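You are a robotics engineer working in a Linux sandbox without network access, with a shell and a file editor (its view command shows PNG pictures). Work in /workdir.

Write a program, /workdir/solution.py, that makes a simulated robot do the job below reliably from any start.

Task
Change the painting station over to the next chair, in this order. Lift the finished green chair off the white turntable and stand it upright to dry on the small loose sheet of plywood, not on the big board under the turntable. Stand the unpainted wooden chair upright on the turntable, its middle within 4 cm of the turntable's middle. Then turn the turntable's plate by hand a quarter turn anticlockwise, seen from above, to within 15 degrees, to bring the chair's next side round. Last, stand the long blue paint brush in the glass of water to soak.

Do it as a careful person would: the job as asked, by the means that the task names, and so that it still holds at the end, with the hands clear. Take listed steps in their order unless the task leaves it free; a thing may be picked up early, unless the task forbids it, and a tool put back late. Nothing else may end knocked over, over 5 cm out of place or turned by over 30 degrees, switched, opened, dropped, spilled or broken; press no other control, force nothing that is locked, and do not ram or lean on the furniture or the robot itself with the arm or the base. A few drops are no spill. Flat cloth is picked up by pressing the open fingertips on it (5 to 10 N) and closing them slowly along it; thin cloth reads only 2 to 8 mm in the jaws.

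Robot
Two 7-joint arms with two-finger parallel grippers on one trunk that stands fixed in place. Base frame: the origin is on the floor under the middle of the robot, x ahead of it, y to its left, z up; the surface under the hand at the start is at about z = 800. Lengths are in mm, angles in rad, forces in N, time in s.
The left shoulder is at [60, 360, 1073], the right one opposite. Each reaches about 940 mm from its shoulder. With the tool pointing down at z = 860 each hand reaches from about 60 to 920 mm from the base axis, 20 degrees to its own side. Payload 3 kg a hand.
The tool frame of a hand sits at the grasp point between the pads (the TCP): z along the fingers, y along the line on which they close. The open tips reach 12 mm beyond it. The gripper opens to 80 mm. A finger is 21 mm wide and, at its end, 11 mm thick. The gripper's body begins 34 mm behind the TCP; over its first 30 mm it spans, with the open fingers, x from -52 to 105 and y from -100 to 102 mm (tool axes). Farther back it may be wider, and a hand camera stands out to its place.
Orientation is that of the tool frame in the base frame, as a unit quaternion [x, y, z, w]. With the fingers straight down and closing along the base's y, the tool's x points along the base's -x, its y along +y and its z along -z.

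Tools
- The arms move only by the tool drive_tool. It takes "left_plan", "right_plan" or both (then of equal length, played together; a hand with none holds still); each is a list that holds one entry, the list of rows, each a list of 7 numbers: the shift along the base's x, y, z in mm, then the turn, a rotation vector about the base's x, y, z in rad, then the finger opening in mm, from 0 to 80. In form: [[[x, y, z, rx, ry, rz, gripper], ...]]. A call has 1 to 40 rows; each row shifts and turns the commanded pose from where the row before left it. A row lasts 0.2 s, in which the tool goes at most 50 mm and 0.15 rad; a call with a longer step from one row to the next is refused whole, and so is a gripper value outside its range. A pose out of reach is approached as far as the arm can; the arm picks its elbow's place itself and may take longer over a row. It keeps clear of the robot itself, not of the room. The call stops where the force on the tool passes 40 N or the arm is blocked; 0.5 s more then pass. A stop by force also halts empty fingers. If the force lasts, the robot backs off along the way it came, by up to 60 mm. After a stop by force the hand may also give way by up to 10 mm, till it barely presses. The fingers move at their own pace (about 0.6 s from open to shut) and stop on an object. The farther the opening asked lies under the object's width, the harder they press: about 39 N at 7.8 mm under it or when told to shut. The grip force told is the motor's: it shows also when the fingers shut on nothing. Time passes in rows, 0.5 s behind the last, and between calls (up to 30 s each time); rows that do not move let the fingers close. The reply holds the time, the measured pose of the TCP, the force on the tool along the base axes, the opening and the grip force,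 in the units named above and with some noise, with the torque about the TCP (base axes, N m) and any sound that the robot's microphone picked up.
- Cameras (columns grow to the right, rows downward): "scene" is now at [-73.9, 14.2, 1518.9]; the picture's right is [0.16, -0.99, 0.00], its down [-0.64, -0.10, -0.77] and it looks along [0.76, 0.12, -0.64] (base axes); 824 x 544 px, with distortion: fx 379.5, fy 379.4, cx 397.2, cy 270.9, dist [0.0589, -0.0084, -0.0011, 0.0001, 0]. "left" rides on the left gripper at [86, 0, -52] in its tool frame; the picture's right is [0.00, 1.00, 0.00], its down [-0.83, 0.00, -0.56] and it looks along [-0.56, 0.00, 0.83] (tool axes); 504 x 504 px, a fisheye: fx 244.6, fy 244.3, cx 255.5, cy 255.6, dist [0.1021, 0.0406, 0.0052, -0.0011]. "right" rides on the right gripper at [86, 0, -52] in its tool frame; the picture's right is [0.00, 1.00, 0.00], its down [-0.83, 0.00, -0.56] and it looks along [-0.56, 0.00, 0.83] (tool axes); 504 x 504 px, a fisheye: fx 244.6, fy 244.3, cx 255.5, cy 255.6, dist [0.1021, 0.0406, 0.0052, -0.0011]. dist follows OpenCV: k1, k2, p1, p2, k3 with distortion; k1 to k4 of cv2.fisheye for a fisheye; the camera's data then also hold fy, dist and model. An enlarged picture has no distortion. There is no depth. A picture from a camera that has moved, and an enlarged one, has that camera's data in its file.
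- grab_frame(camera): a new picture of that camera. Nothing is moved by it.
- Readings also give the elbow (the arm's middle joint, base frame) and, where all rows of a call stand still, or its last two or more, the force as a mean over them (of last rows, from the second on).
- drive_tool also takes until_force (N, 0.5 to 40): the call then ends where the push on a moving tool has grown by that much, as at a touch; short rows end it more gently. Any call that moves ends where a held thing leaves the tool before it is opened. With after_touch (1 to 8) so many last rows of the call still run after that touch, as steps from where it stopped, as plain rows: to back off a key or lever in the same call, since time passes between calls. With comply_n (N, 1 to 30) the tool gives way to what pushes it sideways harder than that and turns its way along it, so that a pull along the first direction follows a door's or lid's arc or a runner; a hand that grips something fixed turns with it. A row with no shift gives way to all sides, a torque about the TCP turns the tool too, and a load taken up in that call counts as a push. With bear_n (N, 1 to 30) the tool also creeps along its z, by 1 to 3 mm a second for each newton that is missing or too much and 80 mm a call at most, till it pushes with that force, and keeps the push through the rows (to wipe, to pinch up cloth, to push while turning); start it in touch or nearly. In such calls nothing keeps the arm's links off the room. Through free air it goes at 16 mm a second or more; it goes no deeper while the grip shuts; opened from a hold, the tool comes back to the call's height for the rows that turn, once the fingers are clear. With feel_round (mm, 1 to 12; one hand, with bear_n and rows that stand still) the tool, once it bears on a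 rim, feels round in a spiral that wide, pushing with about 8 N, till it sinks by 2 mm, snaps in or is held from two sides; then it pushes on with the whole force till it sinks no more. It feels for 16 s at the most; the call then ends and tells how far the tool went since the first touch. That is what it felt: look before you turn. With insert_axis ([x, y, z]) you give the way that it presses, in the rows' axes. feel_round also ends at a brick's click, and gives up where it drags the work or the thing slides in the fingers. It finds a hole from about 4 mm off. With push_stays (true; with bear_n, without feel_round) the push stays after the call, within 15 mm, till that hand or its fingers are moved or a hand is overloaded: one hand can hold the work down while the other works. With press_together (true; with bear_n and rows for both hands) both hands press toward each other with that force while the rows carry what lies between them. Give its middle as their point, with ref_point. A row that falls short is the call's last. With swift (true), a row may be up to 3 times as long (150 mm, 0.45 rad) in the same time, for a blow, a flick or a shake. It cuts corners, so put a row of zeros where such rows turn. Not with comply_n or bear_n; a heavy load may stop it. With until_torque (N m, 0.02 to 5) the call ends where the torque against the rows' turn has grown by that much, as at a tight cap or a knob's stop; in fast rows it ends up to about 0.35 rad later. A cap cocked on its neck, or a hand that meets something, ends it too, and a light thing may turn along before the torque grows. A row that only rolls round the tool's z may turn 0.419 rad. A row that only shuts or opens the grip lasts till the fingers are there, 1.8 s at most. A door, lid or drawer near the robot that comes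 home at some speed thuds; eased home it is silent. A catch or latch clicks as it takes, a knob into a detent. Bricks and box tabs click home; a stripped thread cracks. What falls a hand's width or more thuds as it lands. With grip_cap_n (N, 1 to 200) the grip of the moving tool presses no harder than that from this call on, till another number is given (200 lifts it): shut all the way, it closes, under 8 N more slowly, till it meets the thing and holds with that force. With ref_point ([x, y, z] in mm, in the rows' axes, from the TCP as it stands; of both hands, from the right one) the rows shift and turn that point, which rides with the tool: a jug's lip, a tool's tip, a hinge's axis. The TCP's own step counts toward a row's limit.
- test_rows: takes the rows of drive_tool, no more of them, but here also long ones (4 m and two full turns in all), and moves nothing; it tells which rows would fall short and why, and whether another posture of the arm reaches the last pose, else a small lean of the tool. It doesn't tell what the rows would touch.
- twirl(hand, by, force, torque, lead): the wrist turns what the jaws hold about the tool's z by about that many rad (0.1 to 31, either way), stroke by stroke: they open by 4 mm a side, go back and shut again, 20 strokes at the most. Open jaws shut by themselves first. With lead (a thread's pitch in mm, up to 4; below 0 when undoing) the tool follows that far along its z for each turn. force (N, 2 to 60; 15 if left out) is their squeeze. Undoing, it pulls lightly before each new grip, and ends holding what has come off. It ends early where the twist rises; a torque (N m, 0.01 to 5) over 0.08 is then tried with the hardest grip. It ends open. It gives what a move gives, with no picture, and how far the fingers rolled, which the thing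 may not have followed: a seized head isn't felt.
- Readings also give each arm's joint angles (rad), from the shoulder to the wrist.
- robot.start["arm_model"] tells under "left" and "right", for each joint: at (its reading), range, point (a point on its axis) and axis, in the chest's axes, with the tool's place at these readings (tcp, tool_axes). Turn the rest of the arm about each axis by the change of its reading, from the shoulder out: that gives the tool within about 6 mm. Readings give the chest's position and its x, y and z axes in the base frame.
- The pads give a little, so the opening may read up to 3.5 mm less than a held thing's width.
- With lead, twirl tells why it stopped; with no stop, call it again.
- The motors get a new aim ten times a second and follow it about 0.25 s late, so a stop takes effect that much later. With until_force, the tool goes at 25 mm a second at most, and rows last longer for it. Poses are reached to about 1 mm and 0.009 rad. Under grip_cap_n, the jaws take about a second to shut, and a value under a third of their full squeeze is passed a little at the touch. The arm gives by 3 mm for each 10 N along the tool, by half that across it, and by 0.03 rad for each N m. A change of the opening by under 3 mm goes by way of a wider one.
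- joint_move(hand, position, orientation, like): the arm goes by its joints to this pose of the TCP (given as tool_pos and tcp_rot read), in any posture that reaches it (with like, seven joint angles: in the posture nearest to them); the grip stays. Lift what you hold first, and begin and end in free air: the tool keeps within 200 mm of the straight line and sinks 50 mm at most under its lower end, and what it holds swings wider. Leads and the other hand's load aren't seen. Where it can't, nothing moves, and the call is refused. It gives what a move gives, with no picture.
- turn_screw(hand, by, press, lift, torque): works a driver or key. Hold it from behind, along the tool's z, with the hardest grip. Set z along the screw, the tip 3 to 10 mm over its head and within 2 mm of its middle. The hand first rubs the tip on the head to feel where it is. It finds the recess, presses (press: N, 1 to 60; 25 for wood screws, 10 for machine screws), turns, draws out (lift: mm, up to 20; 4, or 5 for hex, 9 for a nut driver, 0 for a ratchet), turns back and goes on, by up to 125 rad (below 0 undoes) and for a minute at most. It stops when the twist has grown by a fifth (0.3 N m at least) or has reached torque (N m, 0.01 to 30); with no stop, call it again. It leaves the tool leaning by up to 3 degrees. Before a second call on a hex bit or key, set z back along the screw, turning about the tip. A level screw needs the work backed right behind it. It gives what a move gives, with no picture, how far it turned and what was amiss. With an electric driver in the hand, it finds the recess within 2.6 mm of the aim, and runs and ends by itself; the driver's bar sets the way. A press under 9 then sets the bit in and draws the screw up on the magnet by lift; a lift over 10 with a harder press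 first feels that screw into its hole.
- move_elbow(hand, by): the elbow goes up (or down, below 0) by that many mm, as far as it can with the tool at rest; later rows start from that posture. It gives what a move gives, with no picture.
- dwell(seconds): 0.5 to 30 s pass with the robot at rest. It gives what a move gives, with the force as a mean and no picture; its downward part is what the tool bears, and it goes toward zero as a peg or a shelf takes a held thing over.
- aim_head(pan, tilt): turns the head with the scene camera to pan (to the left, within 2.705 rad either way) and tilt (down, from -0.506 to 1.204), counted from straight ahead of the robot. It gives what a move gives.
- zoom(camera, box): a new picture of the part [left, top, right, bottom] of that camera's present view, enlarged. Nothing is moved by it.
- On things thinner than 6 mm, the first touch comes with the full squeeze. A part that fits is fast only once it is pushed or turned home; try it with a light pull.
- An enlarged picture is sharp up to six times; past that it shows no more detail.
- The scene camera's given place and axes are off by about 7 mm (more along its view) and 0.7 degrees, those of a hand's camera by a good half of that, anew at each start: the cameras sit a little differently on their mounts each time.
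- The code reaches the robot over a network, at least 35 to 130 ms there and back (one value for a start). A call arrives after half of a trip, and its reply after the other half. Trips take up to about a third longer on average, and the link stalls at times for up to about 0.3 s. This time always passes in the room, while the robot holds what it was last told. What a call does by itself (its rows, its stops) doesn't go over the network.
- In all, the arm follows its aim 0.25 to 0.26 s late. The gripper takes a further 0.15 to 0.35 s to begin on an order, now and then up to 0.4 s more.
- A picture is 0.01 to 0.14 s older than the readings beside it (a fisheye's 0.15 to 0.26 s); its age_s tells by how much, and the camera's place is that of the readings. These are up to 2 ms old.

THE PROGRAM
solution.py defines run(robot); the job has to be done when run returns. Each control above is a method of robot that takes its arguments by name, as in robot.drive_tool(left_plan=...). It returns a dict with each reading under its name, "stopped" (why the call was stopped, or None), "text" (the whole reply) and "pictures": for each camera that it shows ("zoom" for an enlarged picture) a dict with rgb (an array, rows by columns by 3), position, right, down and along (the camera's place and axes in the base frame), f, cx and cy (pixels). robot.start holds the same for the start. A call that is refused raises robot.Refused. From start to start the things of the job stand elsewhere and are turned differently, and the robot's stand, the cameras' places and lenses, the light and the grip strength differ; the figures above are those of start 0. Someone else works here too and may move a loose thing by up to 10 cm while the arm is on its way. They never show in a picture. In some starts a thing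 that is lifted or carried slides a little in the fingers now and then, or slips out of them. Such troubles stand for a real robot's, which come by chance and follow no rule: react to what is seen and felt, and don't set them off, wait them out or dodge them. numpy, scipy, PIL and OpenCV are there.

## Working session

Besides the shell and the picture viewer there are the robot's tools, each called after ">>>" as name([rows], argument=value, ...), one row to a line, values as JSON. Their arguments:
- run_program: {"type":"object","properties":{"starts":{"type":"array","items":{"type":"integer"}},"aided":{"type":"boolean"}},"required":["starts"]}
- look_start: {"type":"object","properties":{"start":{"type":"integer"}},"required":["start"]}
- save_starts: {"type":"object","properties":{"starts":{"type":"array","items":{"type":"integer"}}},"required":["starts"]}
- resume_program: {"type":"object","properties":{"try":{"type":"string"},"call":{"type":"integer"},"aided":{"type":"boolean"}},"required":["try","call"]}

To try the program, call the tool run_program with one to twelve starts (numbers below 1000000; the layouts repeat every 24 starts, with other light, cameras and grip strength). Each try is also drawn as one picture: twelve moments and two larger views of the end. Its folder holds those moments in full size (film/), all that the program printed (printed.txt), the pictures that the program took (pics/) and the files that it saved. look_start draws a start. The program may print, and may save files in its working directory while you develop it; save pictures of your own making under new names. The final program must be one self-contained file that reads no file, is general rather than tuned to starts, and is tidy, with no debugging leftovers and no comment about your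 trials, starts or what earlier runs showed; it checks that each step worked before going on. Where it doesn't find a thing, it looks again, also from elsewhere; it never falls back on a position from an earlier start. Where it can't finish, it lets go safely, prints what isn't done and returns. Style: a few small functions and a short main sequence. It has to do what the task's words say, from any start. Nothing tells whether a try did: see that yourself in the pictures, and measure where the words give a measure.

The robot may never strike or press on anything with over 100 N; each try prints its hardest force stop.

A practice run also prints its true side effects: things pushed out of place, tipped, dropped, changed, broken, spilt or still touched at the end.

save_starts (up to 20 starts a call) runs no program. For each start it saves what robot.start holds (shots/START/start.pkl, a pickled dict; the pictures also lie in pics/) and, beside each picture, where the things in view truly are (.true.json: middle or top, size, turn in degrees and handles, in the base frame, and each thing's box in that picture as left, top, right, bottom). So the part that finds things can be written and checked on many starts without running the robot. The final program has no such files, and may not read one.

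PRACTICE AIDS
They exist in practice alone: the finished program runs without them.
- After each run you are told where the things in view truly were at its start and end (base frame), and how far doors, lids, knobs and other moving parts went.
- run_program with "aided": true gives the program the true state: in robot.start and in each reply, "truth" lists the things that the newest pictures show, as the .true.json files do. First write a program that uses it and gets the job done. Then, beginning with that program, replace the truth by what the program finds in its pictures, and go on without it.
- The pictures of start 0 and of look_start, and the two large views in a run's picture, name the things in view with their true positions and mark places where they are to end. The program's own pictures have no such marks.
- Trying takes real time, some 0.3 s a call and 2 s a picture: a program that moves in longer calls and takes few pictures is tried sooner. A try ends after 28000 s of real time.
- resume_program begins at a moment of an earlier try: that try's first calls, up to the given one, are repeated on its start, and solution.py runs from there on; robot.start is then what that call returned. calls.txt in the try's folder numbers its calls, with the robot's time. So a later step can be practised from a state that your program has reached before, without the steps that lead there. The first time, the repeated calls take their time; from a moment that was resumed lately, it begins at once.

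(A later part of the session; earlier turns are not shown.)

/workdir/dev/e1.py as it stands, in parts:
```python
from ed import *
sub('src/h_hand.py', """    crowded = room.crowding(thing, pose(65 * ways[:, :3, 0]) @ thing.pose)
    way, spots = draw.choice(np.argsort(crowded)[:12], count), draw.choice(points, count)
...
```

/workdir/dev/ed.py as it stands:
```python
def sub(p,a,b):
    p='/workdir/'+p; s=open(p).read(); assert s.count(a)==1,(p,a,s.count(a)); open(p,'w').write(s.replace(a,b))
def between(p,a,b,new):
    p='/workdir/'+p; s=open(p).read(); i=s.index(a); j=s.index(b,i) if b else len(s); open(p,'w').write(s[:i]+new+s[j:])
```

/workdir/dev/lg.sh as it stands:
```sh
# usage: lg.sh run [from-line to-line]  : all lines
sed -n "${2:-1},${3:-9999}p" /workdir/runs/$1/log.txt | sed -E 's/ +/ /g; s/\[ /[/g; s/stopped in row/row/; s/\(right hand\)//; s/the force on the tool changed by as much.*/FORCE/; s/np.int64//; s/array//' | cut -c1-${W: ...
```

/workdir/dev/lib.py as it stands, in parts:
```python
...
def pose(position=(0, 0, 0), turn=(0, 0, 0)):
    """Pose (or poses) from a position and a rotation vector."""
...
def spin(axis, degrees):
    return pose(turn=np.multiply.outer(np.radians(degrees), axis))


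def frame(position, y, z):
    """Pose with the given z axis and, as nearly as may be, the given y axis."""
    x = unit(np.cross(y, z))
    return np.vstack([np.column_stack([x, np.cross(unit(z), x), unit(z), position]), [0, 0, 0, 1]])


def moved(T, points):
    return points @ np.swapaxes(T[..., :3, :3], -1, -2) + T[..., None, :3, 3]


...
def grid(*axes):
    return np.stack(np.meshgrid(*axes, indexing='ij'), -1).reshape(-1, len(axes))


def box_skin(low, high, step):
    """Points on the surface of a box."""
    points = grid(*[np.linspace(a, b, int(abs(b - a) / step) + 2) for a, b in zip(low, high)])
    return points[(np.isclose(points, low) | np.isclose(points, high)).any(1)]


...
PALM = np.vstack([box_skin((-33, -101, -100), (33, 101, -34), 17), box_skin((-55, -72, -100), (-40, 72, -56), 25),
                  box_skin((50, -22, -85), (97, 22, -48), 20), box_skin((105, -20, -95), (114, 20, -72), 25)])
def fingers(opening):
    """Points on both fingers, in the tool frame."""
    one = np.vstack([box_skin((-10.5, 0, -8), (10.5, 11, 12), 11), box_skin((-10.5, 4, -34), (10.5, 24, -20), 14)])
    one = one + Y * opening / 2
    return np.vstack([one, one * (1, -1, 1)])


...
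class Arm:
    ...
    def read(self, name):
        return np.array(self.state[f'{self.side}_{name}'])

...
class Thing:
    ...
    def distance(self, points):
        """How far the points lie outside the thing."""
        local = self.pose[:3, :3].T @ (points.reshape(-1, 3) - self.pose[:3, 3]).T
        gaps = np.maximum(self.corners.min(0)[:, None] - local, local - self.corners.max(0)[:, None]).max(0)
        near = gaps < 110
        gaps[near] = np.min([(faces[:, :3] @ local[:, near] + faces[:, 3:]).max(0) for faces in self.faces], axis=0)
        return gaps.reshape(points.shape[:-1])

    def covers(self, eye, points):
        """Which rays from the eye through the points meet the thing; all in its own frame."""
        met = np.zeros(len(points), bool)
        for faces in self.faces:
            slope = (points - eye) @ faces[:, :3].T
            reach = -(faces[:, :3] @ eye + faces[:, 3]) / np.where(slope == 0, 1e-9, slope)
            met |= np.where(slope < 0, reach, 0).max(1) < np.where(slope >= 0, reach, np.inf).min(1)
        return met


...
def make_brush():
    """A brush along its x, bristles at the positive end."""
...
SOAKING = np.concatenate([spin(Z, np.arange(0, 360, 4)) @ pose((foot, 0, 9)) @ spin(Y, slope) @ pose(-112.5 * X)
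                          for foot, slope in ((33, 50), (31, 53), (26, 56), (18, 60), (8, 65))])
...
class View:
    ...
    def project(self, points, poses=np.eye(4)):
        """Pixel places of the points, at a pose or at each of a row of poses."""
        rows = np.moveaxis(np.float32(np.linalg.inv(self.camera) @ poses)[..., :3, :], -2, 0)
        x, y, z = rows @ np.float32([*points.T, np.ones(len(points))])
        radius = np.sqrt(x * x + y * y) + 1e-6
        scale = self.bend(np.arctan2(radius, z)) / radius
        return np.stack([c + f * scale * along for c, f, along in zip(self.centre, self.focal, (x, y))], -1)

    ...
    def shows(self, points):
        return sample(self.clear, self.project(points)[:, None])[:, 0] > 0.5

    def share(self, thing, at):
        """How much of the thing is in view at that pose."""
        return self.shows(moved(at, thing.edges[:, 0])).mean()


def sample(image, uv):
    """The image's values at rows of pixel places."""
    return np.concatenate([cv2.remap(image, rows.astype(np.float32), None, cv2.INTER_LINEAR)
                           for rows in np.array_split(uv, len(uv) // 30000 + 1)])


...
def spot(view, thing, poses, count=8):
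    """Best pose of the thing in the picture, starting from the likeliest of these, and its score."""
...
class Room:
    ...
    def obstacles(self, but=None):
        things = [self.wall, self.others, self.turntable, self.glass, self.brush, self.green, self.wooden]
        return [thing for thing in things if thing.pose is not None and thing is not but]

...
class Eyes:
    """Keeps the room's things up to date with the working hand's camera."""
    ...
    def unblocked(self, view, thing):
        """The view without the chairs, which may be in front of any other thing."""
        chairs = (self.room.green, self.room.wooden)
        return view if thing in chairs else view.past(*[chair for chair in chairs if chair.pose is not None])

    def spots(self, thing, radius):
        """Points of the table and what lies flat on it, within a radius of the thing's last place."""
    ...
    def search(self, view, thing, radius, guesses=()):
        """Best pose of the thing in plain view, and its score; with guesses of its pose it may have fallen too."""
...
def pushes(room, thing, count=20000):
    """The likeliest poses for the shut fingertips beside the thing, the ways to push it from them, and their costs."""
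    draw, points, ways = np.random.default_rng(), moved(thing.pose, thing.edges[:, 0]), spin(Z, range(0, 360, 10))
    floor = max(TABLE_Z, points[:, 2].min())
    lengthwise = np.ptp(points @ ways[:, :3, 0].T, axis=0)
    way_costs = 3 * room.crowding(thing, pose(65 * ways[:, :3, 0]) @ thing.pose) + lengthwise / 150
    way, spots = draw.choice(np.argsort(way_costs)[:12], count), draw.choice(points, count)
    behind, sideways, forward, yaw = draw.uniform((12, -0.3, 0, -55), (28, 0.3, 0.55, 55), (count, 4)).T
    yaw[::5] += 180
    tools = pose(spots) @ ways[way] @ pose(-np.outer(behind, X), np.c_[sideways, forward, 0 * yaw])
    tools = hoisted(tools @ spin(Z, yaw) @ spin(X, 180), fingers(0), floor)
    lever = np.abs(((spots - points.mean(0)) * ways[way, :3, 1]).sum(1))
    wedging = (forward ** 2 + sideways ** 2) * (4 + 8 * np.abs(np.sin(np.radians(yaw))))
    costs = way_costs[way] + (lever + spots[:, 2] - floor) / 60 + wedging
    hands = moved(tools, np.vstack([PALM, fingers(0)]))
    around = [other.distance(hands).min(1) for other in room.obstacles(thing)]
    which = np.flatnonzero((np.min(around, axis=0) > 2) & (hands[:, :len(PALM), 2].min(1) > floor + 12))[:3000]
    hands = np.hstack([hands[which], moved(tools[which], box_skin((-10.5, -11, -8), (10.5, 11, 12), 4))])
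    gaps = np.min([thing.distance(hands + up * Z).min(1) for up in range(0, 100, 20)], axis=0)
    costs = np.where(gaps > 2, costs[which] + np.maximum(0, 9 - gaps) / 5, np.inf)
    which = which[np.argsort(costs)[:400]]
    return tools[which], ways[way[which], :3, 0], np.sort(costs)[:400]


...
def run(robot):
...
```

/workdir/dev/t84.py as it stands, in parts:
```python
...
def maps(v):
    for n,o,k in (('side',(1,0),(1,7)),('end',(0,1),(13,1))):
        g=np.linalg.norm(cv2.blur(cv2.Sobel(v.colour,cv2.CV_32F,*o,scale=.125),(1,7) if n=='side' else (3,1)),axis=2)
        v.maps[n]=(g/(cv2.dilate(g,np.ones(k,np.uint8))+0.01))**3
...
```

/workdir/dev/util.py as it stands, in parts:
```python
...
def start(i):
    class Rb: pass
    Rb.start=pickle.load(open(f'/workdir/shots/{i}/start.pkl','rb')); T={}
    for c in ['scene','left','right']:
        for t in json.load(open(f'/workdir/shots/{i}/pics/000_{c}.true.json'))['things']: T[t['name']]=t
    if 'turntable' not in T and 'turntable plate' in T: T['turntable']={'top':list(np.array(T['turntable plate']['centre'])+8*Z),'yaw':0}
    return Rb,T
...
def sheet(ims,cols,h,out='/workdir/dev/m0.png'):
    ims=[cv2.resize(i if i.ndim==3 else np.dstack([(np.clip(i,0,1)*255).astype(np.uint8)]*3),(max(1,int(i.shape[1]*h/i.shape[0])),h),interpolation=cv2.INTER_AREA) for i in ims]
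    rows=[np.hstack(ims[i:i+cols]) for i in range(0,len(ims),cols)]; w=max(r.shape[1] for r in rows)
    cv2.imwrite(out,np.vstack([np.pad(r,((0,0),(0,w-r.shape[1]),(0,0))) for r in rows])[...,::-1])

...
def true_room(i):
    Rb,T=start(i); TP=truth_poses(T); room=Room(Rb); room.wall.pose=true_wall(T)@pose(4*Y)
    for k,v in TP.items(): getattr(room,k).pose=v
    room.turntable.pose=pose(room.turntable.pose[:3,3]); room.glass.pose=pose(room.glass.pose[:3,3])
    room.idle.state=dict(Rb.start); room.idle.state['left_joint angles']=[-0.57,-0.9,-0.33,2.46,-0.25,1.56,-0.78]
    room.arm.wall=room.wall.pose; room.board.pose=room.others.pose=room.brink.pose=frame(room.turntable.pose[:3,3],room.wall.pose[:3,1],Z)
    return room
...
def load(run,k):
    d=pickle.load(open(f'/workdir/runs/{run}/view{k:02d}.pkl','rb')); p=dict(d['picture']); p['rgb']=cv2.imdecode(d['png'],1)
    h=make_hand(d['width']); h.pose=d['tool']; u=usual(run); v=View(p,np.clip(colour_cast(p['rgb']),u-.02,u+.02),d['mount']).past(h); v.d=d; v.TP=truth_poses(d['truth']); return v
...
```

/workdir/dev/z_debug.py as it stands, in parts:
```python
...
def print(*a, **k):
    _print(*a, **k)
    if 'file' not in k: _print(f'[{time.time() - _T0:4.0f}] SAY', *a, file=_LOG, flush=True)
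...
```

```bash
cd /workdir; cat > dev/t80.py <<'E'
from util import *
import tracemalloc, resource
def room_at(run,k):
    i=int(run.split('start')[1]); v=load(run,k); room=true_room(i%24)
    for t in room.things+[room.wall]: t.pose=v.d['poses'][t.name]
    room.arm.wall=room.wall.pose; room.board.pose=room.others.pose=room.brink.pose=frame(room.turntable.pose[:3,3],room.wall.pose[:3,1],Z)
    room.arm.state=dict(room.arm.state); room.arm.state['right_joint angles']=v.d['q']
    return room,v
def peak(name,f,*a):
    tracemalloc.start(); t=time.time()
    try: r=f(*a)
    except Failed as e: r=e
    print(name,'peak MB',tracemalloc.get_traced_memory()[1]>>20,'s',round(time.time()-t,1),flush=True); tracemalloc.stop(); return r
def mk_eyes(room):
    return Eyes(room)
if __name__=='__main__':
    room,v=room_at('038_start240',16); eyes=Eyes(room)
    at,s=peak('search',eyes.search,v,room.wooden,150,[room.wooden.pose]); print(s); room.wooden.pose=at
    pickle.dump(at,open('dev/at240.pkl','wb'))
    resource.setrlimit(resource.RLIMIT_AS,(3500<<20,3500<<20))
    r=peak('plan_push',plan_push,room,room.wooden); print(r)
E
OMP_NUM_THREADS=1 python dev/t80.py 2>&1 | tail -20
```

```text
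search peak MB 17 s 28.9
0.8995038986206054
Traceback (most recent call last):
  File "/workdir/dev/t80.py", line 21, in <module>
    r=peak('plan_push',plan_push,room,room.wooden); print(r)
  File "/workdir/dev/t80.py", line 11, in peak
    try: r=f(*a)
           ~^^^^
  File "/workdir/dev/lib.py", line 1195, in plan_push
    arm, (firsts, ways, costs) = room.arm, pushes(room, thing)
                                           ~~~~~~^^^^^^^^^^^^^
  File "/workdir/dev/lib.py", line 1184, in pushes
    around = [other.distance(hands).min(1) for other in room.obstacles(thing)]
              ~~~~~~~~~~~~~~^^^^^^^
  File "/workdir/dev/lib.py", line 321, in distance
    gaps[near] = np.min([(faces[:, :3] @ local[:, near] + faces[:, 3:]).max(0) for faces in self.faces], axis=0)
                          ~~~~~~~~~~~~~~~~~~~~~~~~~~~~~~^~~~~~~~~~~~~~
numpy._core._exceptions._ArrayMemoryError: Unable to allocate 2.27 GiB for an array with shape (38, 8010740) and data type float64
```

```bash
cd /workdir; cp -r src src_v8; cat > /tmp/e.py <<'E'
import sys; sys.path.insert(0,'dev')
from ed import *
sub('src/c_things.py','''    def covers(self, eye, points):''','''    def gap(self, poses, points):
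        """How near the points come to the thing when they are carried by each of the poses."""
        batches = np.array_split(poses, len(poses) * len(points) // 50000 + 1)
        return np.concatenate([self.distance(moved(batch, points)).min(1) for batch in batches])

    def covers(self, eye, points):''')
between('src/h_hand.py','''    hands = moved(tools, np.vstack([PALM, fingers(0)]))''','''    costs = np.where(gaps > 2,''','''    which = np.flatnonzero((tools[:, 2, :3] @ PALM.T).min(1) + tools[:, 2, 3] > floor + 12)
    for points, other in itertools.product((fingers(0), PALM), room.obstacles(thing)):
        which = which[other.gap(tools[which], points) > 2]
    which, hand = which[:3000], np.vstack([PALM, fingers(0), box_skin((-10.5, -11, -8), (10.5, 11, 12), 4)])
    gaps = np.min([thing.gap(pose(up * Z) @ tools[which], hand) for up in range(0, 100, 20)], axis=0)
''')
E
python /tmp/e.py; grep -n "def pushes" -A26 src/h_hand.py; sh dev/mk.sh; OMP_NUM_THREADS=1 python dev/t80.py 2>&1 | tail -20; python -c "
import sys; sys.path.insert(0,'dev')
from lib import *
print(len(PALM),len(fingers(0)))"
```

```text
125:def pushes(room, thing, count=20000):
126-    """The likeliest poses for the shut fingertips beside the thing, the ways to push it from them, and their costs."""
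127-    draw, points, ways = np.random.default_rng(), moved(thing.pose, thing.edges[:, 0]), spin(Z, range(0, 360, 10))
128-    floor = max(TABLE_Z, points[:, 2].min())
129-    lengthwise = np.ptp(points @ ways[:, :3, 0].T, axis=0)
130-    way_costs = 3 * room.crowding(thing, pose(65 * ways[:, :3, 0]) @ thing.pose) + lengthwise / 150
131-    way, spots = draw.choice(np.argsort(way_costs)[:12], count), draw.choice(points, count)
132-    behind, sideways, forward, yaw = draw.uniform((12, -0.3, 0, -55), (28, 0.3, 0.55, 55), (count, 4)).T
133-    yaw[::5] += 180
134-    tools = pose(spots) @ ways[way] @ pose(-np.outer(behind, X), np.c_[sideways, forward, 0 * yaw])
135-    tools = hoisted(tools @ spin(Z, yaw) @ spin(X, 180), fingers(0), floor)
136-    lever = np.abs(((spots - points.mean(0)) * ways[way, :3, 1]).sum(1))
137-    wedging = (forward ** 2 + sideways ** 2) * (4 + 8 * np.abs(np.sin(np.radians(yaw))))
138-    costs = way_costs[way] + (lever + spots[:, 2] - floor) / 60 + wedging
139-    which = np.flatnonzero((tools[:, 2, :3] @ PALM.T).min(1) + tools[:, 2, 3] > floor + 12)
140-    for points, other in itertools.product((fingers(0), PALM), room.obstacles(thing)):
141-        which = which[other.gap(tools[which], points) > 2]
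142-    which, hand = which[:3000], np.vstack([PALM, fingers(0), box_skin((-10.5, -11, -8), (10.5, 11, 12), 4)])
143-    gaps = np.min([thing.gap(pose(up * Z) @ tools[which], hand) for up in range(0, 100, 20)], axis=0)
144-    costs = np.where(gaps > 2, costs[which] + np.maximum(0, 9 - gaps) / 5, np.inf)
145-    which = which[np.argsort(costs)[:400]]
146-    return tools[which], ways[way[which], :3, 0], np.sort(costs)[:400]
147-
148-
149-def plan_push(room, thing):
150-    """A stroke of the shut fingertips that takes the thing toward free space: (posture above, first and last pose)."""
151-    arm, (firsts, ways, costs) = room.arm, pushes(room, thing)
search peak MB 17 s 29.0
0.8995038986206054
plan_push peak MB 101 s 9.3
(array([ 0.08,  0.72, -0.15,  1.  , -0.25,  1.28, -0.35]), array([[  -0.93,   -0.35,    0.14,  838.33],
       [  -0.37,    0.87,   -0.33, -422.91],
       [  -0.01,   -0.36,   -0.93,  880.58],
       [   0.  ,    0.  ,    0.  ,    1.  ]]), array([[  -0.93,   -0.35,    0.14,  758.46],
       [  -0.37,    0.87,   -0.33, -393.83],
       [  -0.01,   -0.36,   -0.93,  880.58],
       [   0.  ,    0.  ,    0.  ,    1.  ]]))
324 104
```

```bash
cd /workdir; cat > dev/t81.py <<'E'
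from t80 import *
for run,ks in (('038_start240',(1,2,16)),):
  for k in ks:
    room,v=room_at(run,16); v=load(run,k); eyes=Eyes(room)
    for t in room.things: peak(f'{k} search {t.name}',eyes.search,v,t,np.inf)
    if k!=1: peak(f'{k} fallen',spot_fallen,v,room.wooden,(lambda s:s[v.shows(s+40*Z)])(eyes.spots(room.wooden,np.inf)))
peak('wall',find_wall,load(run,0),room.arm.shoulder,v.d['tool'][:3,3])
peak('cal',calibrate,load(run,0).picture,load(run,0).d['tool'])
E
cat > dev/t82.py <<'E'
from t80 import *
import lib
room,v=room_at('038_start240',16); eyes=Eyes(room)
def goals_of(step):
    got=[]; old=lib.bring; lib.bring=lambda r,e,t,g,a: got.append(g); step(room,eyes); lib.bring=old; return got[0]
up=pose((698,-366,800))@spin(Z,49)
room.wooden.pose=up; peak('plan up',plan_move,room,room.wooden,goals_of(move_wooden_chair))
room.wooden.pose=pickle.load(open('dev/at240.pkl','rb')); peak('plan lying',plan_move,room,room.wooden,goals_of(move_wooden_chair))
room.wooden.pose=pose((-100,40,0))@room.wooden.pose; peak('plan lying2',plan_move,room,room.wooden,goals_of(move_wooden_chair))
room.wooden.pose=pose(room.turntable.pose[:3,3]+80*Z)
peak('drag',plan_drag,room,90)
peak('brush',plan_move,room,room.brush,goals_of(soak_brush))
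peak('push brush',plan_push,room,room.brush)
peak('green',plan_move,room,room.green,goals_of(move_green_chair))
peak('slips',slips,v,room.wooden,v.d['tool'],room.wooden.grasps[0].tool)
E
export OMP_NUM_THREADS=1; python dev/t81.py > /tmp/a.txt 2>&1 & python dev/t82.py 2>&1 | tail -20; wait; cat /tmp/a.txt
```

```text
plan up peak MB 15 s 8.7
plan lying peak MB 25 s 17.4
plan lying2 peak MB 15 s 4.6
drag peak MB 22 s 2.2
brush peak MB 9 s 4.0
push brush peak MB 101 s 8.6
green peak MB 6 s 5.1
slips peak MB 16 s 0.7
1 search turntable peak MB 20 s 1.2
1 search plywood sheet peak MB 18 s 1.1
1 search glass peak MB 53 s 1.3
1 search brush peak MB 53 s 1.4
1 search green chair peak MB 19 s 2.5
1 search wooden chair peak MB 32 s 3.3
2 search turntable peak MB 20 s 1.7
2 search plywood sheet peak MB 20 s 1.6
2 search glass peak MB 54 s 1.8
2 search brush peak MB 53 s 2.3
2 search green chair peak MB 24 s 1.8
2 search wooden chair peak MB 43 s 3.9
2 fallen peak MB 43 s 36.6
16 search turntable peak MB 20 s 1.4
16 search plywood sheet peak MB 15 s 1.1
16 search glass peak MB 53 s 1.3
16 search brush peak MB 53 s 1.7
16 search green chair peak MB 19 s 2.2
16 search wooden chair peak MB 30 s 3.0
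16 fallen peak MB 27 s 38.5
wall peak MB 8 s 0.2
cal peak MB 36 s 0.3
```

```bash
cd /workdir; W=170 sh dev/lg.sh 038_start250 | tail -90; cat dev/show.py dev/t62.py
```

```text
[587] #91 drive r t 241.4 [556.9 -953.7 1086. ] F [0.9 0.7 0. ] w 0.2 
[589] #92 drive r t 244.0 [563.6 -966.8 925.8] F [1.1 0.2 0.2] w 0.2 
[590] #93 drive r t 245.7 [564.9 -966.3 904.6] F [-0.4 0.6 -0.3] w 0.2 {'until_force': 3} 
[593] #94 drive r t 249.9 [563.9 -966. 895.6] F [0.2 -0.8 0.5] w 0.2 {'until_force': 2.2} row 18 : FORCE
[599] #95 drive r t 257.7 [407.4 -1024.1 895.9] F [2. -0.9 5.2] w 0.2 {'bear_n': 4} 
[602] #96 drive r t 259.6 [406.8 -1025.8 923.7] F [0.5 -0.7 0.4] w 0.2 
[603] #97 drive r t 261.9 [398.3 -1011.6 1085.8] F [0. -0.2 -0.1] w 0.2 
[603] drag_plate ok
[605] #98 drive r t 264.5 [398. -1011.6 1086.8] F [-1. -0.5 0.4] w 79.6 
[607] #99 joint r t 266.8 [425. -910.3 1123.4] F [0. -1.1 0. ] w 79.6 
[609] #101 VIEW 20 q [-1.16, 0.06, 0.13, 2.2, -0.42, 0.04, -2.72]
[611] search wooden chair 150 0.74 [520.2 -1070. 965. ] yaw -136.9 tilt 0.0
[611] SAY Done: turn the plate a quarter turn
[614] PLAN brush to glass ((3), 6, ([-30. , 0. , 11.3]), 'z', [-0.08, 0.25, -0.97])
[617] #102 joint r t 274.5 [307.9 -892.9 1099.8] F [0.2 -0.4 -0.4] w 79.6 
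[619] #103 joint r t 276.4 [209.8 -822.3 1083.8] F [-0.7 -0.3 -0.4] w 79.6 
[620] #104 joint r t 278.4 [148.5 -714.6 1084.4] F [0.1 0.2 -0.4] w 79.6 
[623] #106 VIEW 21 q [-1.27, -0.4, -0.04, 2.42, -0.03, 1.39, -0.04]
[624] track glass True 1.11 [320.8 -633.2 800. ] yaw 0.0 tilt 0.0
[625] track brush True 0.91 [135.1 -671.6 803.6] yaw 107.6 tilt 0.0
[628] #107 drive r t 283.5 [150.3 -718.7 884.3] F [0.2 -0.4 0.7] w 33.3 
[630] #109 VIEW 22 q [-1.23, -0.04, -0.09, 2.64, -0.03, 0.81, -0.04]
[631] track brush True 1.00 [135.2 -668.8 803.6] yaw 107.4 tilt 0.0
[633] #110 drive r t 289.4 [143.1 -697.1 822.6] F [-0.6 0.4 0. ] w 33.3 {'until_force': 3} 
[636] #111 drive r t 292.8 [143.8 -696.8 814.5] F [0. -0.3 -0.1] w 33.3 {'until_force': 2.2} row 14 : FORCE
[637] #112 drive r t 293.6 [144. -697.7 815.7] F [0.3 0. -0.3] w 33.3 
[640] #113 drive r t 295.8 [144. -697.5 815.7] F [0.3 1.1 -0.1] w 5.4 
[640] pick ok
[644] #114 drive r t 299.8 [144.2 -696.6 959.2] F [-0.6 -0.5 0.5] w 5.4 
[651] #115 drive r t 307.4 [420.1 -697.5 1086. ] F [0.9 -0.3 -0.2] w 5.4 
[655] #117 VIEW 23 q [-0.79, 0.28, -0.26, 1.77, 0.67, 1.93, -2.5]
[656] track plywood sheet True 0.72 [543.4 -456.4 800. ] yaw 39.7 tilt 0.0
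[657] track green chair True 0.67 [538.5 -455.9 894. ] yaw -123.3 tilt 0.0
[658] track glass True 1.01 [321.9 -634.8 800. ] yaw 0.0 tilt 0.0
[663] #118 drive r t 313.2 [325.4 -612.9 1084.1] F [0.5 0.2 0.8] w 5.4 
[668] #119 drive r t 319.2 [326.5 -612.5 977.4] F [-0.1 0.4 0.4] w 5.4 {'until_force': 3} 
[674] #120 drive r t 325.0 [327. -611.7 948.9] F [-0.1 -0.3 0.3] w 5.4 {'until_force': 2.2} row 27 : FORCE
[677] #122 VIEW 24 q [-0.77, 0.14, -0.29, 2.32, 0.58, 1.58, -2.76]
[680] #123 drive r t 328.6 [326.4 -612.7 948.7] F [-0.9 -0.3 0.1] w 33.4 
[681] #124 drive r t 330.5 [317.7 -671. 987.1] F [-0.1 0.4 0.6] w 33.4 
[682] #125 drive r t 332.1 [317.1 -671.1 1127.4] F [-0.6 0. 0.5] w 33.4 
[682] put ok
[683] #126 drive r t 334.6 [317.1 -671. 1127.2] F [-0.1 0.5 -0.9] w 80.1 
[685] #127 joint r t 336.5 [326.1 -676.2 1158.7] F [0.4 0.3 0.3] w 80.1 
[687] #129 VIEW 25 q [-0.85, -0.39, -0.05, 2.23, 0.07, 1.4, -2.48]
[688] search brush 150 0.58 [329.2 -600.4 901. ] yaw -101.7 tilt 60.0
[690] #130 joint r t 340.7 [306.7 -641.9 1167.5] F [-0.1 0.1 0.5] w 80.1 
[691] #131 joint r t 342.4 [288.3 -609.6 1167.1] F [0.5 0.1 -1. ] w 80.1 
[692] #132 joint r t 344.1 [271. -581.1 1159.1] F [-0.9 0.3 0.3] w 80.1 
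[695] #134 VIEW 26 q [-0.78, -0.92, -0.04, 2.64, 0.0, 1.29, -0.28]
[696] search brush 280 0.62 [325.4 -599.3 900.3] yaw -92.5 tilt 56.0
[699] #135 joint r t 349.4 [438.1 -542.3 1129.7] F [-0.7 -0.1 1. ] w 80.1 
[701] #137 VIEW 27 q [-0.43, -0.14, 0.15, 2.06, -0.33, 1.7, 0.37]
[703] search brush inf 0.28 [326.7 -594.4 896.8] yaw -97.0 tilt 50.0
[705] #138 joint r t 354.1 [509.3 -657.2 1111. ] F [-0.9 0.1 -0.9] w 80.1 
[706] #139 joint r t 356.5 [551.7 -785.7 1090.4] F [0.3 0. 0.7] w 80.1 
[708] #141 VIEW 28 q [-0.56, 0.28, -0.06, 1.69, -0.44, 1.17, 1.65]
[710] search brush inf 0.43 [329. -598.1 902.8] yaw -102.2 tilt 56.0
[713] #142 joint r t 361.6 [504.6 -465.5 1126.4] F [1. -0.3 0.9] w 80.1 
[714] #143 joint r t 363.1 [310.3 -317. 1130.6] F [-0.4 0.4 -0.3] w 80.1 
[716] #145 VIEW 29 q [0.15, -0.56, 0.33, 2.48, -0.34, 1.85, 0.53]
[717] search brush inf 0.34 [322.6 -592. 899.4] yaw -92.2 tilt 50.0
[720] #146 joint r t 368.1 [492.3 -252.8 1172. ] F [-0.1 0.5 0.2] w 80.1 
[721] #147 joint r t 370.0 [652.7 -253.5 1112.6] F [-0.1 0.5 0.4] w 80.1 
[723] #149 VIEW 30 q [0.14, 0.64, 0.12, 1.01, -0.16, 2.09, 0.83]
[725] search brush inf 0.53 [793.1 -459.6 803.6] yaw -67.9 tilt 0.0
[727] #150 joint r t 375.1 [675.1 -426.3 1107.3] F [0.3 0.3 0.1] w 80.1 
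[728] #151 joint r t 376.7 [648.8 -602.7 1106.4] F [-0.3 -0.4 -0.4] w 80.1 
[730] #152 joint r t 378.6 [572.6 -766.5 1107.3] F [0.2 -0.7 -0.1] w 80.1 
[731] #153 joint r t 380.4 [452.5 -906.1 1111.9] F [0.1 -0.1 -0.3] w 80.1 
[733] #155 VIEW 31 q [-0.81, 0.67, 0.03, 1.01, -0.5, 1.82, -1.96]
[739] search brush inf 0.47 [329.3 -598.7 899. ] yaw -102.7 tilt 53.0
[743] #156 joint r t 389.2 [339.7 -840.2 1135.2] F [0. 0.3 0. ] w 80.1 
[744] #157 joint r t 390.8 [222.1 -728. 1112.2] F [-0.4 0.2 0.3] w 80.1 
[747] #159 VIEW 32 q [-0.91, -0.17, -0.07, 2.14, -0.33, 1.67, -1.54]
[753] search brush inf 0.55 [328.9 -598.3 902.7] yaw -97.6 tilt 56.0
[759] #160 joint r t 401.3 [707.9 -476.3 1111.1] F [-0.8 0.6 -0.8] w 80.1 
[762] #162 VIEW 33 q [-0.08, 0.46, 0.09, 1.36, -0.58, 1.58, -2.1]
[764] search brush inf 0.53 [785.9 -418.5 803.6] yaw -9.3 tilt 0.0
[767] #163 joint r t 406.9 [517.7 -489.6 1151.2] F [0.1 -0.2 -0.4] w 80.1 
[768] #164 joint r t 408.8 [337.9 -446. 1088.8] F [0.3 -0.3 0.5] w 80.1 
[770] #166 VIEW 34 q [-0.29, -0.78, -0.06, 2.7, 0.05, 1.33, -2.44]
[775] search brush inf 0.60 [326.7 -598.6 891.7] yaw -97.7 tilt 50.0
[778] #167 joint r t 417.0 [515.8 -437.2 1178. ] F [0.7 -0.4 -0.2] w 80.1 
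[780] #168 joint r t 418.8 [686.4 -369.5 1173.9] F [-0.1 1.3 -0.1] w 80.1 
[781] #169 joint r t 420.8 [789.6 -273.9 1088.4] F [-0.8 -0.5 0. ] w 80.1 
[783] #171 VIEW 35 q [0.05, 0.86, 0.14, 0.69, -0.09, 1.73, -2.99]
[785] search brush inf 0.53 [773. -410.3 803.6] yaw -7.3 tilt 0.0
[785] SAY Gave up: the brush was not found. Not done: stand the brush in the glass
[785] END
from util import *
# show.py run k,k,k [thing]  : views with the believed pose (next view's record) drawn, mask darkened
run=sys.argv[1]; ims=[]
for k in map(int,sys.argv[2].split(',')):
    v=load(run,k); th=[]
    for n in sys.argv[3].split(',') if len(sys.argv)>3 else []:
        if n in v.TP: th.append((THINGS[n],v.TP[n]))
    im=draw(v,th,1); cv2.putText(im,str(k),(5,20),0,.7,(255,255,0),2); ims.append(im)
sheet(ims,3,504)
from util import *
run=sys.argv[1]; ims=[]
for k in map(int,sys.argv[2].split(',')):
    v=load(run,k); im=v.picture['rgb'].copy(); uv=v.project(np.array([eval(sys.argv[3])],float))[0].astype(int); cv2.circle(im,tuple(uv),45,(255,0,0),1); cv2.putText(im,str(k),(5,20),0,.7,(255,255,0),2); ims.append(im)
sheet(ims,4,400)
```

```bash
cd /workdir; OMP_NUM_THREADS=1 python dev/t62.py 038_start250 25,26,27,28,29,31,32,34 "(325,-610,890)"; cat > dev/t83.py <<'E'
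from t80 import *
run='038_start250'
ims=[]
for k in (25,26,27,32,34):
    room,v=room_at(run,k); eyes=Eyes(room); vv=eyes.unblocked(v,room.brush)
    at,s=spot(vv,room.brush,room.glass.pose@SOAKING); uv=vv.project(room.glass.pose[:3,3][None]+90*Z)[0].astype(int)
    print(k,s,[ (c,round(float(sample(vv.maps[c],vv.project(p,at)[None]).mean()),2)) for p,c,w in room.brush.probes], eyes.room.glass.pose[:3,3], vv.share(room.brush,at))
    a,b=np.maximum(uv-70,0),uv+70
    for im in (v.picture['rgb'],v.maps['blue']): ims.append(im[a[1]:b[1],a[0]:b[0]])
sheet(ims,4,300,'dev/m1.png')
E
OMP_NUM_THREADS=1 python dev/t83.py
```

```text
25 0.2991178 [('blue', 0.5), ('blue', 0.0), ('blue', 0.0), ('warm', 0.0), ('warm', 0.0), ('warm', 0.0)] [ 321.95 -634.8   800.  ] 1.0
26 0.33880484 [('blue', 0.58), ('blue', 0.0), ('blue', 0.02), ('warm', 0.0), ('warm', 0.0), ('warm', 0.0)] [ 321.95 -634.8   800.  ] 1.0
27 0.0048823366 [('blue', 0.01), ('blue', 0.0), ('blue', 0.0), ('warm', 0.0), ('warm', 0.0), ('warm', 0.0)] [ 321.95 -634.8   800.  ] 1.0
32 0.27467942 [('blue', 0.46), ('blue', 0.0), ('blue', 0.0), ('warm', 0.0), ('warm', 0.0), ('warm', 0.0)] [ 321.95 -634.8   800.  ] 0.9809523809523809
34 0.32277036 [('blue', 0.54), ('blue', 0.0), ('blue', 0.0), ('warm', 0.0), ('warm', 0.0), ('warm', 0.0)] [ 321.95 -634.8   800.  ] 0.8
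```

View /workdir/dev/m0.png

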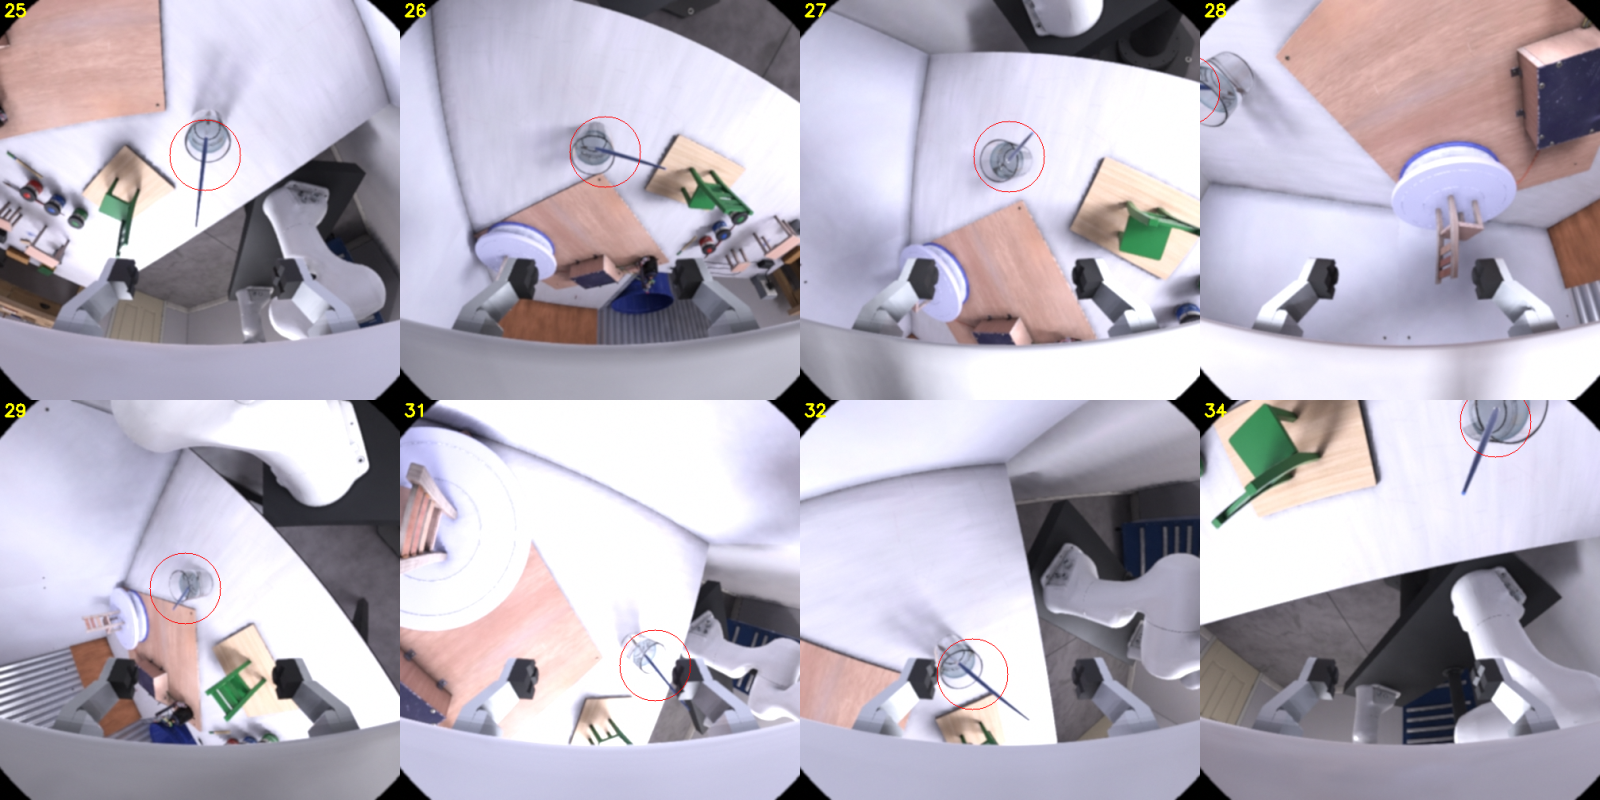

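View /workdir/dev/m1.png

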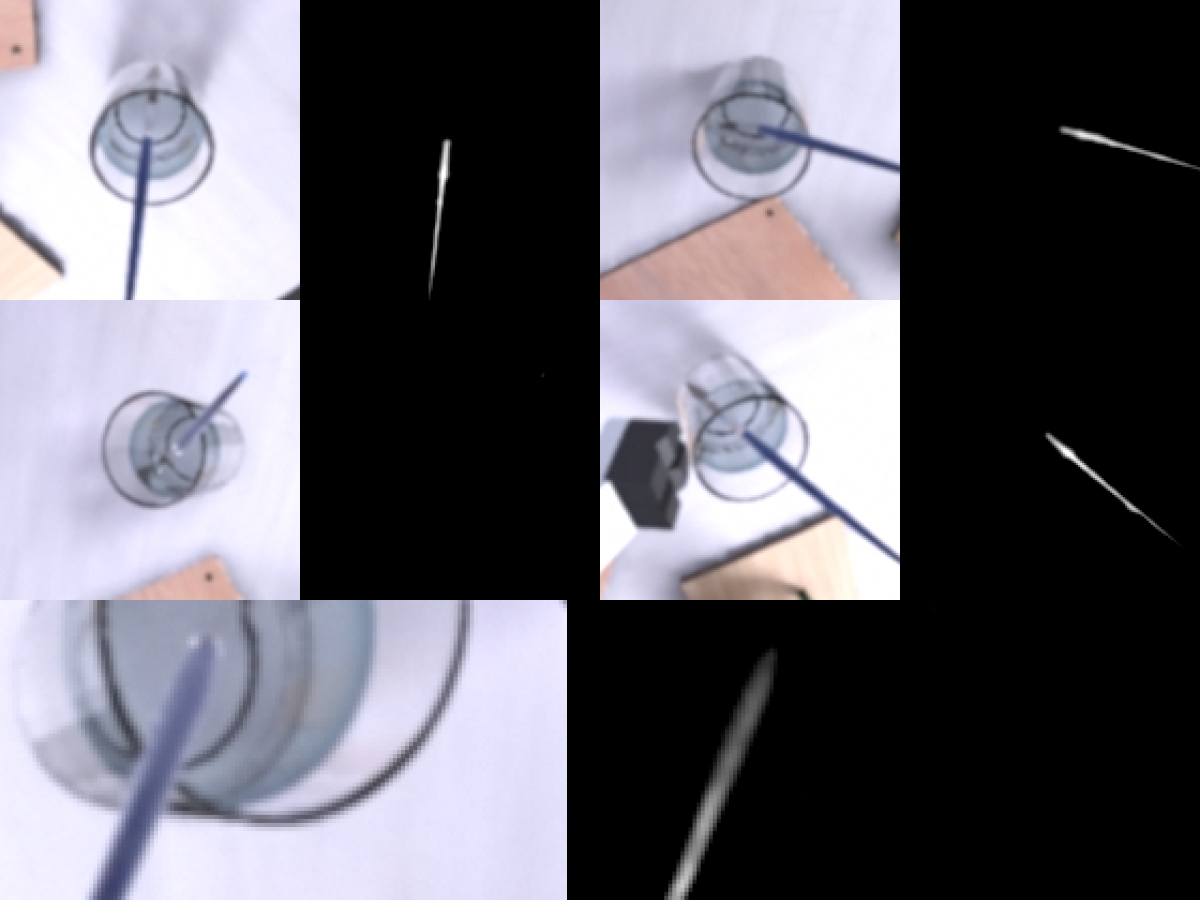

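```bash
cd /workdir; cat > dev/t84.py <<'E'
from util import *
import re
br=make_brush(); out=[]
runs=[r for r in sorted(os.listdir('runs')) if r[:3] in ('028','030','031','035','037','038')][int(sys.argv[1])::2]
for run in runs:
    L=open(f'runs/{run}/log.txt').read().split('\n')
    if not any('Done: stand the brush' in l for l in L) and run!='038_start250': continue
    last=max(i for i,l in enumerate(L) if l.endswith('put ok'))
    ks=[(int(re.search(r'VIEW (\d+)',l).group(1)),i>last) for i,l in enumerate(L) if ' VIEW ' in l]
    for k,pos in ks:
        d=pickle.load(open(f'runs/{run}/view{k:02d}.pkl','rb'))
        if d['poses']['glass'] is None or d['width']<78: continue
        v=load(run,k); g=d['poses']['glass']
        if not v.shows(g[:3,3][None]+90*Z)[0]: continue
        at,s=spot(v,br,g@SOAKING)
        h=grid(np.linspace(-106,51,14),[0],[0]); side=grid(np.linspace(-106,51,7),(-13,13),[0])
        f=lambda c,p: float(sample(v.maps[c],v.project(p,at)[None]).mean())
        out.append((run,k,pos,float(s),v.share(br,at),np.linalg.norm(at[:3,3]-v.camera[:3,3]),f('blue',h),f('thin line',h),f('thin line',side)))
pickle.dump(out,open(f'dev/soak{sys.argv[1]}.pkl','wb'))
E
export OMP_NUM_THREADS=1; timeout 550 python dev/t84.py 0 & timeout 550 python dev/t84.py 1; wait; python - <<'E'
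import pickle,numpy as np
o=pickle.load(open('/workdir/dev/soak0.pkl','rb'))+pickle.load(open('/workdir/dev/soak1.pkl','rb'))
f=lambda r:(r[0],r[1],*[round(float(x),2) for x in r[3:]])
P=sorted([r for r in o if r[2]],key=lambda r:r[3]); N=sorted([r for r in o if not r[2]],key=lambda r:-r[3])
print(len(P),len(N)); [print('P',f(r)) for r in P[:26]]; [print('N',f(r)) for r in N[:26]]
E
```

```text
111 257
P ('038_start250', 27, 0.0, 1.0, 338.6, 0.01, 0.58, 0.17)
P ('037_start233', 22, 0.02, 1.0, 351.79, 0.04, 0.32, 0.1)
P ('028_start205', 26, 0.03, 1.0, 316.36, 0.05, 0.17, 0.14)
P ('037_start236', 32, 0.04, 1.0, 447.03, 0.06, 0.13, 0.1)
P ('031_start226', 23, 0.06, 1.0, 462.04, 0.09, 0.27, 0.13)
P ('038_start250', 29, 0.06, 1.0, 449.83, 0.11, 0.5, 0.19)
P ('038_start250', 33, 0.15, 1.0, 516.16, 0.25, 0.91, 0.26)
P ('035_start210', 33, 0.15, 0.74, 359.54, 0.19, 0.5, 0.11)
P ('037_start234', 23, 0.16, 1.0, 397.77, 0.27, 0.68, 0.16)
P ('038_start250', 30, 0.17, 1.0, 571.74, 0.29, 0.74, 0.02)
P ('038_start250', 31, 0.19, 0.64, 497.02, 0.09, 0.68, 0.1)
P ('028_start201', 22, 0.24, 1.0, 295.84, 0.44, 0.37, 0.18)
P ('037_start236', 33, 0.27, 1.0, 332.1, 0.47, 0.97, 0.03)
P ('038_start250', 32, 0.27, 0.98, 374.76, 0.46, 0.99, 0.08)
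P ('037_start236', 31, 0.29, 1.0, 416.6, 0.49, 0.79, 0.14)
P ('038_start250', 25, 0.3, 1.0, 348.42, 0.5, 1.0, 0.03)
P ('038_start247', 25, 0.33, 1.0, 326.61, 0.55, 0.84, 0.06)
P ('038_start250', 26, 0.34, 1.0, 339.36, 0.58, 0.99, 0.04)
P ('037_start233', 23, 0.36, 1.0, 397.12, 0.6, 1.0, 0.3)
P ('037_start239', 30, 0.41, 1.0, 297.42, 0.71, 0.61, 0.09)
P ('037_start236', 35, 0.43, 0.97, 404.32, 0.51, 0.96, 0.16)
P ('037_start234', 26, 0.44, 1.0, 336.56, 0.74, 0.99, 0.08)
P ('030_start219', 28, 0.48, 1.0, 373.53, 0.81, 0.61, 0.19)
P ('037_start233', 24, 0.48, 1.0, 348.61, 0.84, 0.72, 0.22)
P ('031_start202', 28, 0.5, 1.0, 326.63, 0.83, 1.0, 0.18)
P ('031_start202', 27, 0.51, 1.0, 345.04, 0.85, 1.0, 0.11)
N ('030_start215', 8, 0.36, 1.0, 334.89, 0.0, 0.09, 0.11)
N ('035_start201', 25, 0.23, 1.0, 331.77, 0.0, 0.1, 0.09)
N ('030_start217', 8, 0.2, 1.0, 340.58, 0.0, 0.08, 0.04)
N ('037_start230', 20, 0.18, 0.49, 287.67, 0.0, 0.12, 0.01)
N ('030_start218', 23, 0.17, 0.92, 482.82, 0.36, 0.19, 0.18)
N ('035_start210', 19, 0.16, 1.0, 276.54, 0.0, 0.01, 0.12)
N ('038_start251', 20, 0.15, 0.69, 315.18, 0.0, 0.01, 0.04)
N ('037_start236', 25, 0.14, 1.0, 364.16, 0.0, 0.07, 0.08)
N ('030_start217', 13, 0.13, 0.77, 591.89, 0.4, 0.24, 0.23)
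N ('037_start238', 12, 0.12, 1.0, 331.19, 0.0, 0.08, 0.02)
N ('035_start208', 14, 0.1, 1.0, 425.44, 0.0, 0.01, 0.11)
N ('030_start217', 6, 0.09, 0.48, 419.25, 0.07, 0.05, 0.13)
N ('030_start217', 21, 0.09, 0.44, 479.81, 0.07, 0.05, 0.09)
N ('038_start242', 28, 0.09, 1.0, 346.1, 0.07, 0.09, 0.02)
N ('038_start241', 23, 0.09, 0.74, 324.43, 0.0, 0.02, 0.02)
N ('035_start207', 22, 0.09, 0.75, 308.77, 0.0, 0.09, 0.13)
N ('035_start204', 27, 0.09, 1.0, 340.62, 0.14, 0.15, 0.14)
N ('038_start247', 4, 0.08, 1.0, 244.38, 0.15, 0.42, 0.11)
N ('038_start245', 28, 0.07, 0.69, 369.75, 0.0, 0.11, 0.08)
N ('030_start220', 4, 0.07, 1.0, 313.83, 0.12, 0.16, 0.02)
N ('028_start204', 4, 0.07, 0.64, 294.44, 0.07, 0.08, 0.03)
N ('031_start227', 5, 0.07, 1.0, 282.65, 0.11, 0.19, 0.05)
N ('037_start236', 24, 0.07, 0.69, 407.45, 0.0, 0.12, 0.16)
N ('038_start245', 9, 0.06, 0.69, 393.89, 0.07, 0.09, 0.08)
N ('031_start224', 9, 0.06, 0.7, 425.98, 0.12, 0.27, 0.16)
N ('030_start215', 22, 0.05, 0.74, 350.82, 0.0, 0.09, 0.05)
```

```bash
cd /workdir; cat > dev/t85.py <<'E'
from util import *
br=make_brush(); h=grid(np.linspace(-106,30,14),[0],[0]); side=grid(np.linspace(-106,30,7),(-13,13),[0])
hd=copy.copy(br); hd.probes=[(h,'blue',0.8),(side,'blue',-0.8),(h,'thin line',0.6),(side,'thin line',-0.6)]
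o=pickle.load(open(f'dev/soak{sys.argv[1]}.pkl','rb')); out=[]
for r in o:
    v=load(r[0],r[1]); g=v.d['poses']['glass']; at,s=spot(v,hd,g@SOAKING)
    out.append((r[0],r[1],r[2],float(s),r[3],v.share(br,at),np.linalg.norm(at[:3,3]-v.camera[:3,3]),*[float(sample(v.maps[c],v.project(p,at)[None]).mean()) for p,c,w in hd.probes]))
pickle.dump(out,open(f'dev/soakb{sys.argv[1]}.pkl','wb'))
E
export OMP_NUM_THREADS=1; timeout 550 python dev/t85.py 0 & timeout 550 python dev/t85.py 1; wait; python - <<'E'
import pickle,numpy as np
o=pickle.load(open('/workdir/dev/soakb0.pkl','rb'))+pickle.load(open('/workdir/dev/soakb1.pkl','rb'))
f=lambda r:(r[0],r[1],*[round(float(x),2) for x in r[3:]])
P=sorted([r for r in o if r[2]],key=lambda r:r[3]); N=sorted([r for r in o if not r[2]],key=lambda r:-r[3])
print(len(P),len(N)); [print('P',f(r)) for r in P[:20]]; [print('N',f(r)) for r in N[:10]]
E
```

```text
111 257
P ('037_start233', 22, 0.25, 0.02, 1.0, 335.84, 0.03, 0.0, 0.58, 0.22)
P ('028_start205', 26, 0.28, 0.03, 1.0, 313.38, 0.0, 0.0, 0.59, 0.11)
P ('038_start250', 27, 0.34, 0.0, 1.0, 341.67, 0.01, 0.0, 0.67, 0.1)
P ('038_start250', 29, 0.37, 0.06, 1.0, 456.98, 0.09, 0.0, 0.58, 0.09)
P ('031_start226', 23, 0.39, 0.06, 1.0, 435.9, 0.0, 0.0, 0.94, 0.29)
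P ('037_start236', 32, 0.4, 0.04, 1.0, 393.09, 0.0, 0.0, 0.8, 0.14)
P ('035_start210', 33, 0.5, 0.15, 0.72, 355.42, 0.15, 0.0, 0.42, 0.04)
P ('028_start201', 22, 0.6, 0.24, 1.0, 297.62, 0.52, 0.0, 0.48, 0.17)
P ('037_start234', 23, 0.64, 0.16, 1.0, 411.29, 0.29, 0.0, 0.8, 0.12)
P ('038_start250', 33, 0.66, 0.15, 1.0, 519.28, 0.28, 0.0, 0.94, 0.21)
P ('038_start250', 30, 0.73, 0.17, 1.0, 582.04, 0.33, 0.0, 0.78, 0.01)
P ('038_start250', 31, 0.77, 0.19, 1.0, 430.04, 0.22, 0.0, 1.0, 0.01)
P ('037_start236', 31, 0.85, 0.29, 1.0, 422.24, 0.52, 0.01, 0.85, 0.12)
P ('031_start227', 24, 0.91, 0.6, 1.0, 354.95, 1.0, 0.0, 0.2, 0.01)
P ('037_start239', 30, 0.92, 0.41, 1.0, 306.63, 0.7, 0.0, 0.7, 0.11)
P ('030_start215', 26, 0.92, 0.6, 1.0, 342.77, 1.0, 0.0, 0.22, 0.02)
P ('031_start225', 22, 0.94, 0.61, 1.0, 339.65, 1.0, 0.0, 0.24, 0.01)
P ('038_start241', 35, 0.94, 0.65, 1.0, 339.48, 1.0, 0.0, 0.23, 0.0)
P ('038_start250', 32, 0.94, 0.27, 1.0, 378.64, 0.46, 0.0, 1.0, 0.04)
P ('037_start230', 24, 0.95, 0.79, 1.0, 348.44, 1.0, 0.0, 0.26, 0.02)
N ('035_start209', 23, 0.53, 0.0, 0.92, 621.31, 0.0, 0.0, 0.93, 0.04)
N ('028_start209', 16, 0.5, 0.0, 0.89, 620.44, 0.0, 0.0, 0.93, 0.08)
N ('035_start210', 20, 0.49, 0.02, 1.0, 300.0, 0.0, 0.0, 0.97, 0.14)
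N ('038_start241', 22, 0.49, 0.04, 1.0, 292.66, 0.0, 0.0, 0.95, 0.13)
N ('037_start239', 25, 0.48, 0.02, 1.0, 307.05, 0.0, 0.0, 0.97, 0.16)
N ('038_start245', 23, 0.48, 0.0, 1.0, 293.52, 0.0, 0.0, 0.99, 0.19)
N ('030_start221', 19, 0.46, 0.0, 1.0, 280.45, 0.0, 0.0, 0.95, 0.18)
N ('038_start241', 25, 0.45, 0.0, 1.0, 287.99, 0.0, 0.0, 0.92, 0.17)
N ('030_start219', 6, 0.44, 0.0, 1.0, 276.18, 0.0, 0.0, 0.87, 0.13)
N ('031_start202', 23, 0.44, 0.0, 1.0, 298.56, 0.0, 0.0, 0.89, 0.16)
```

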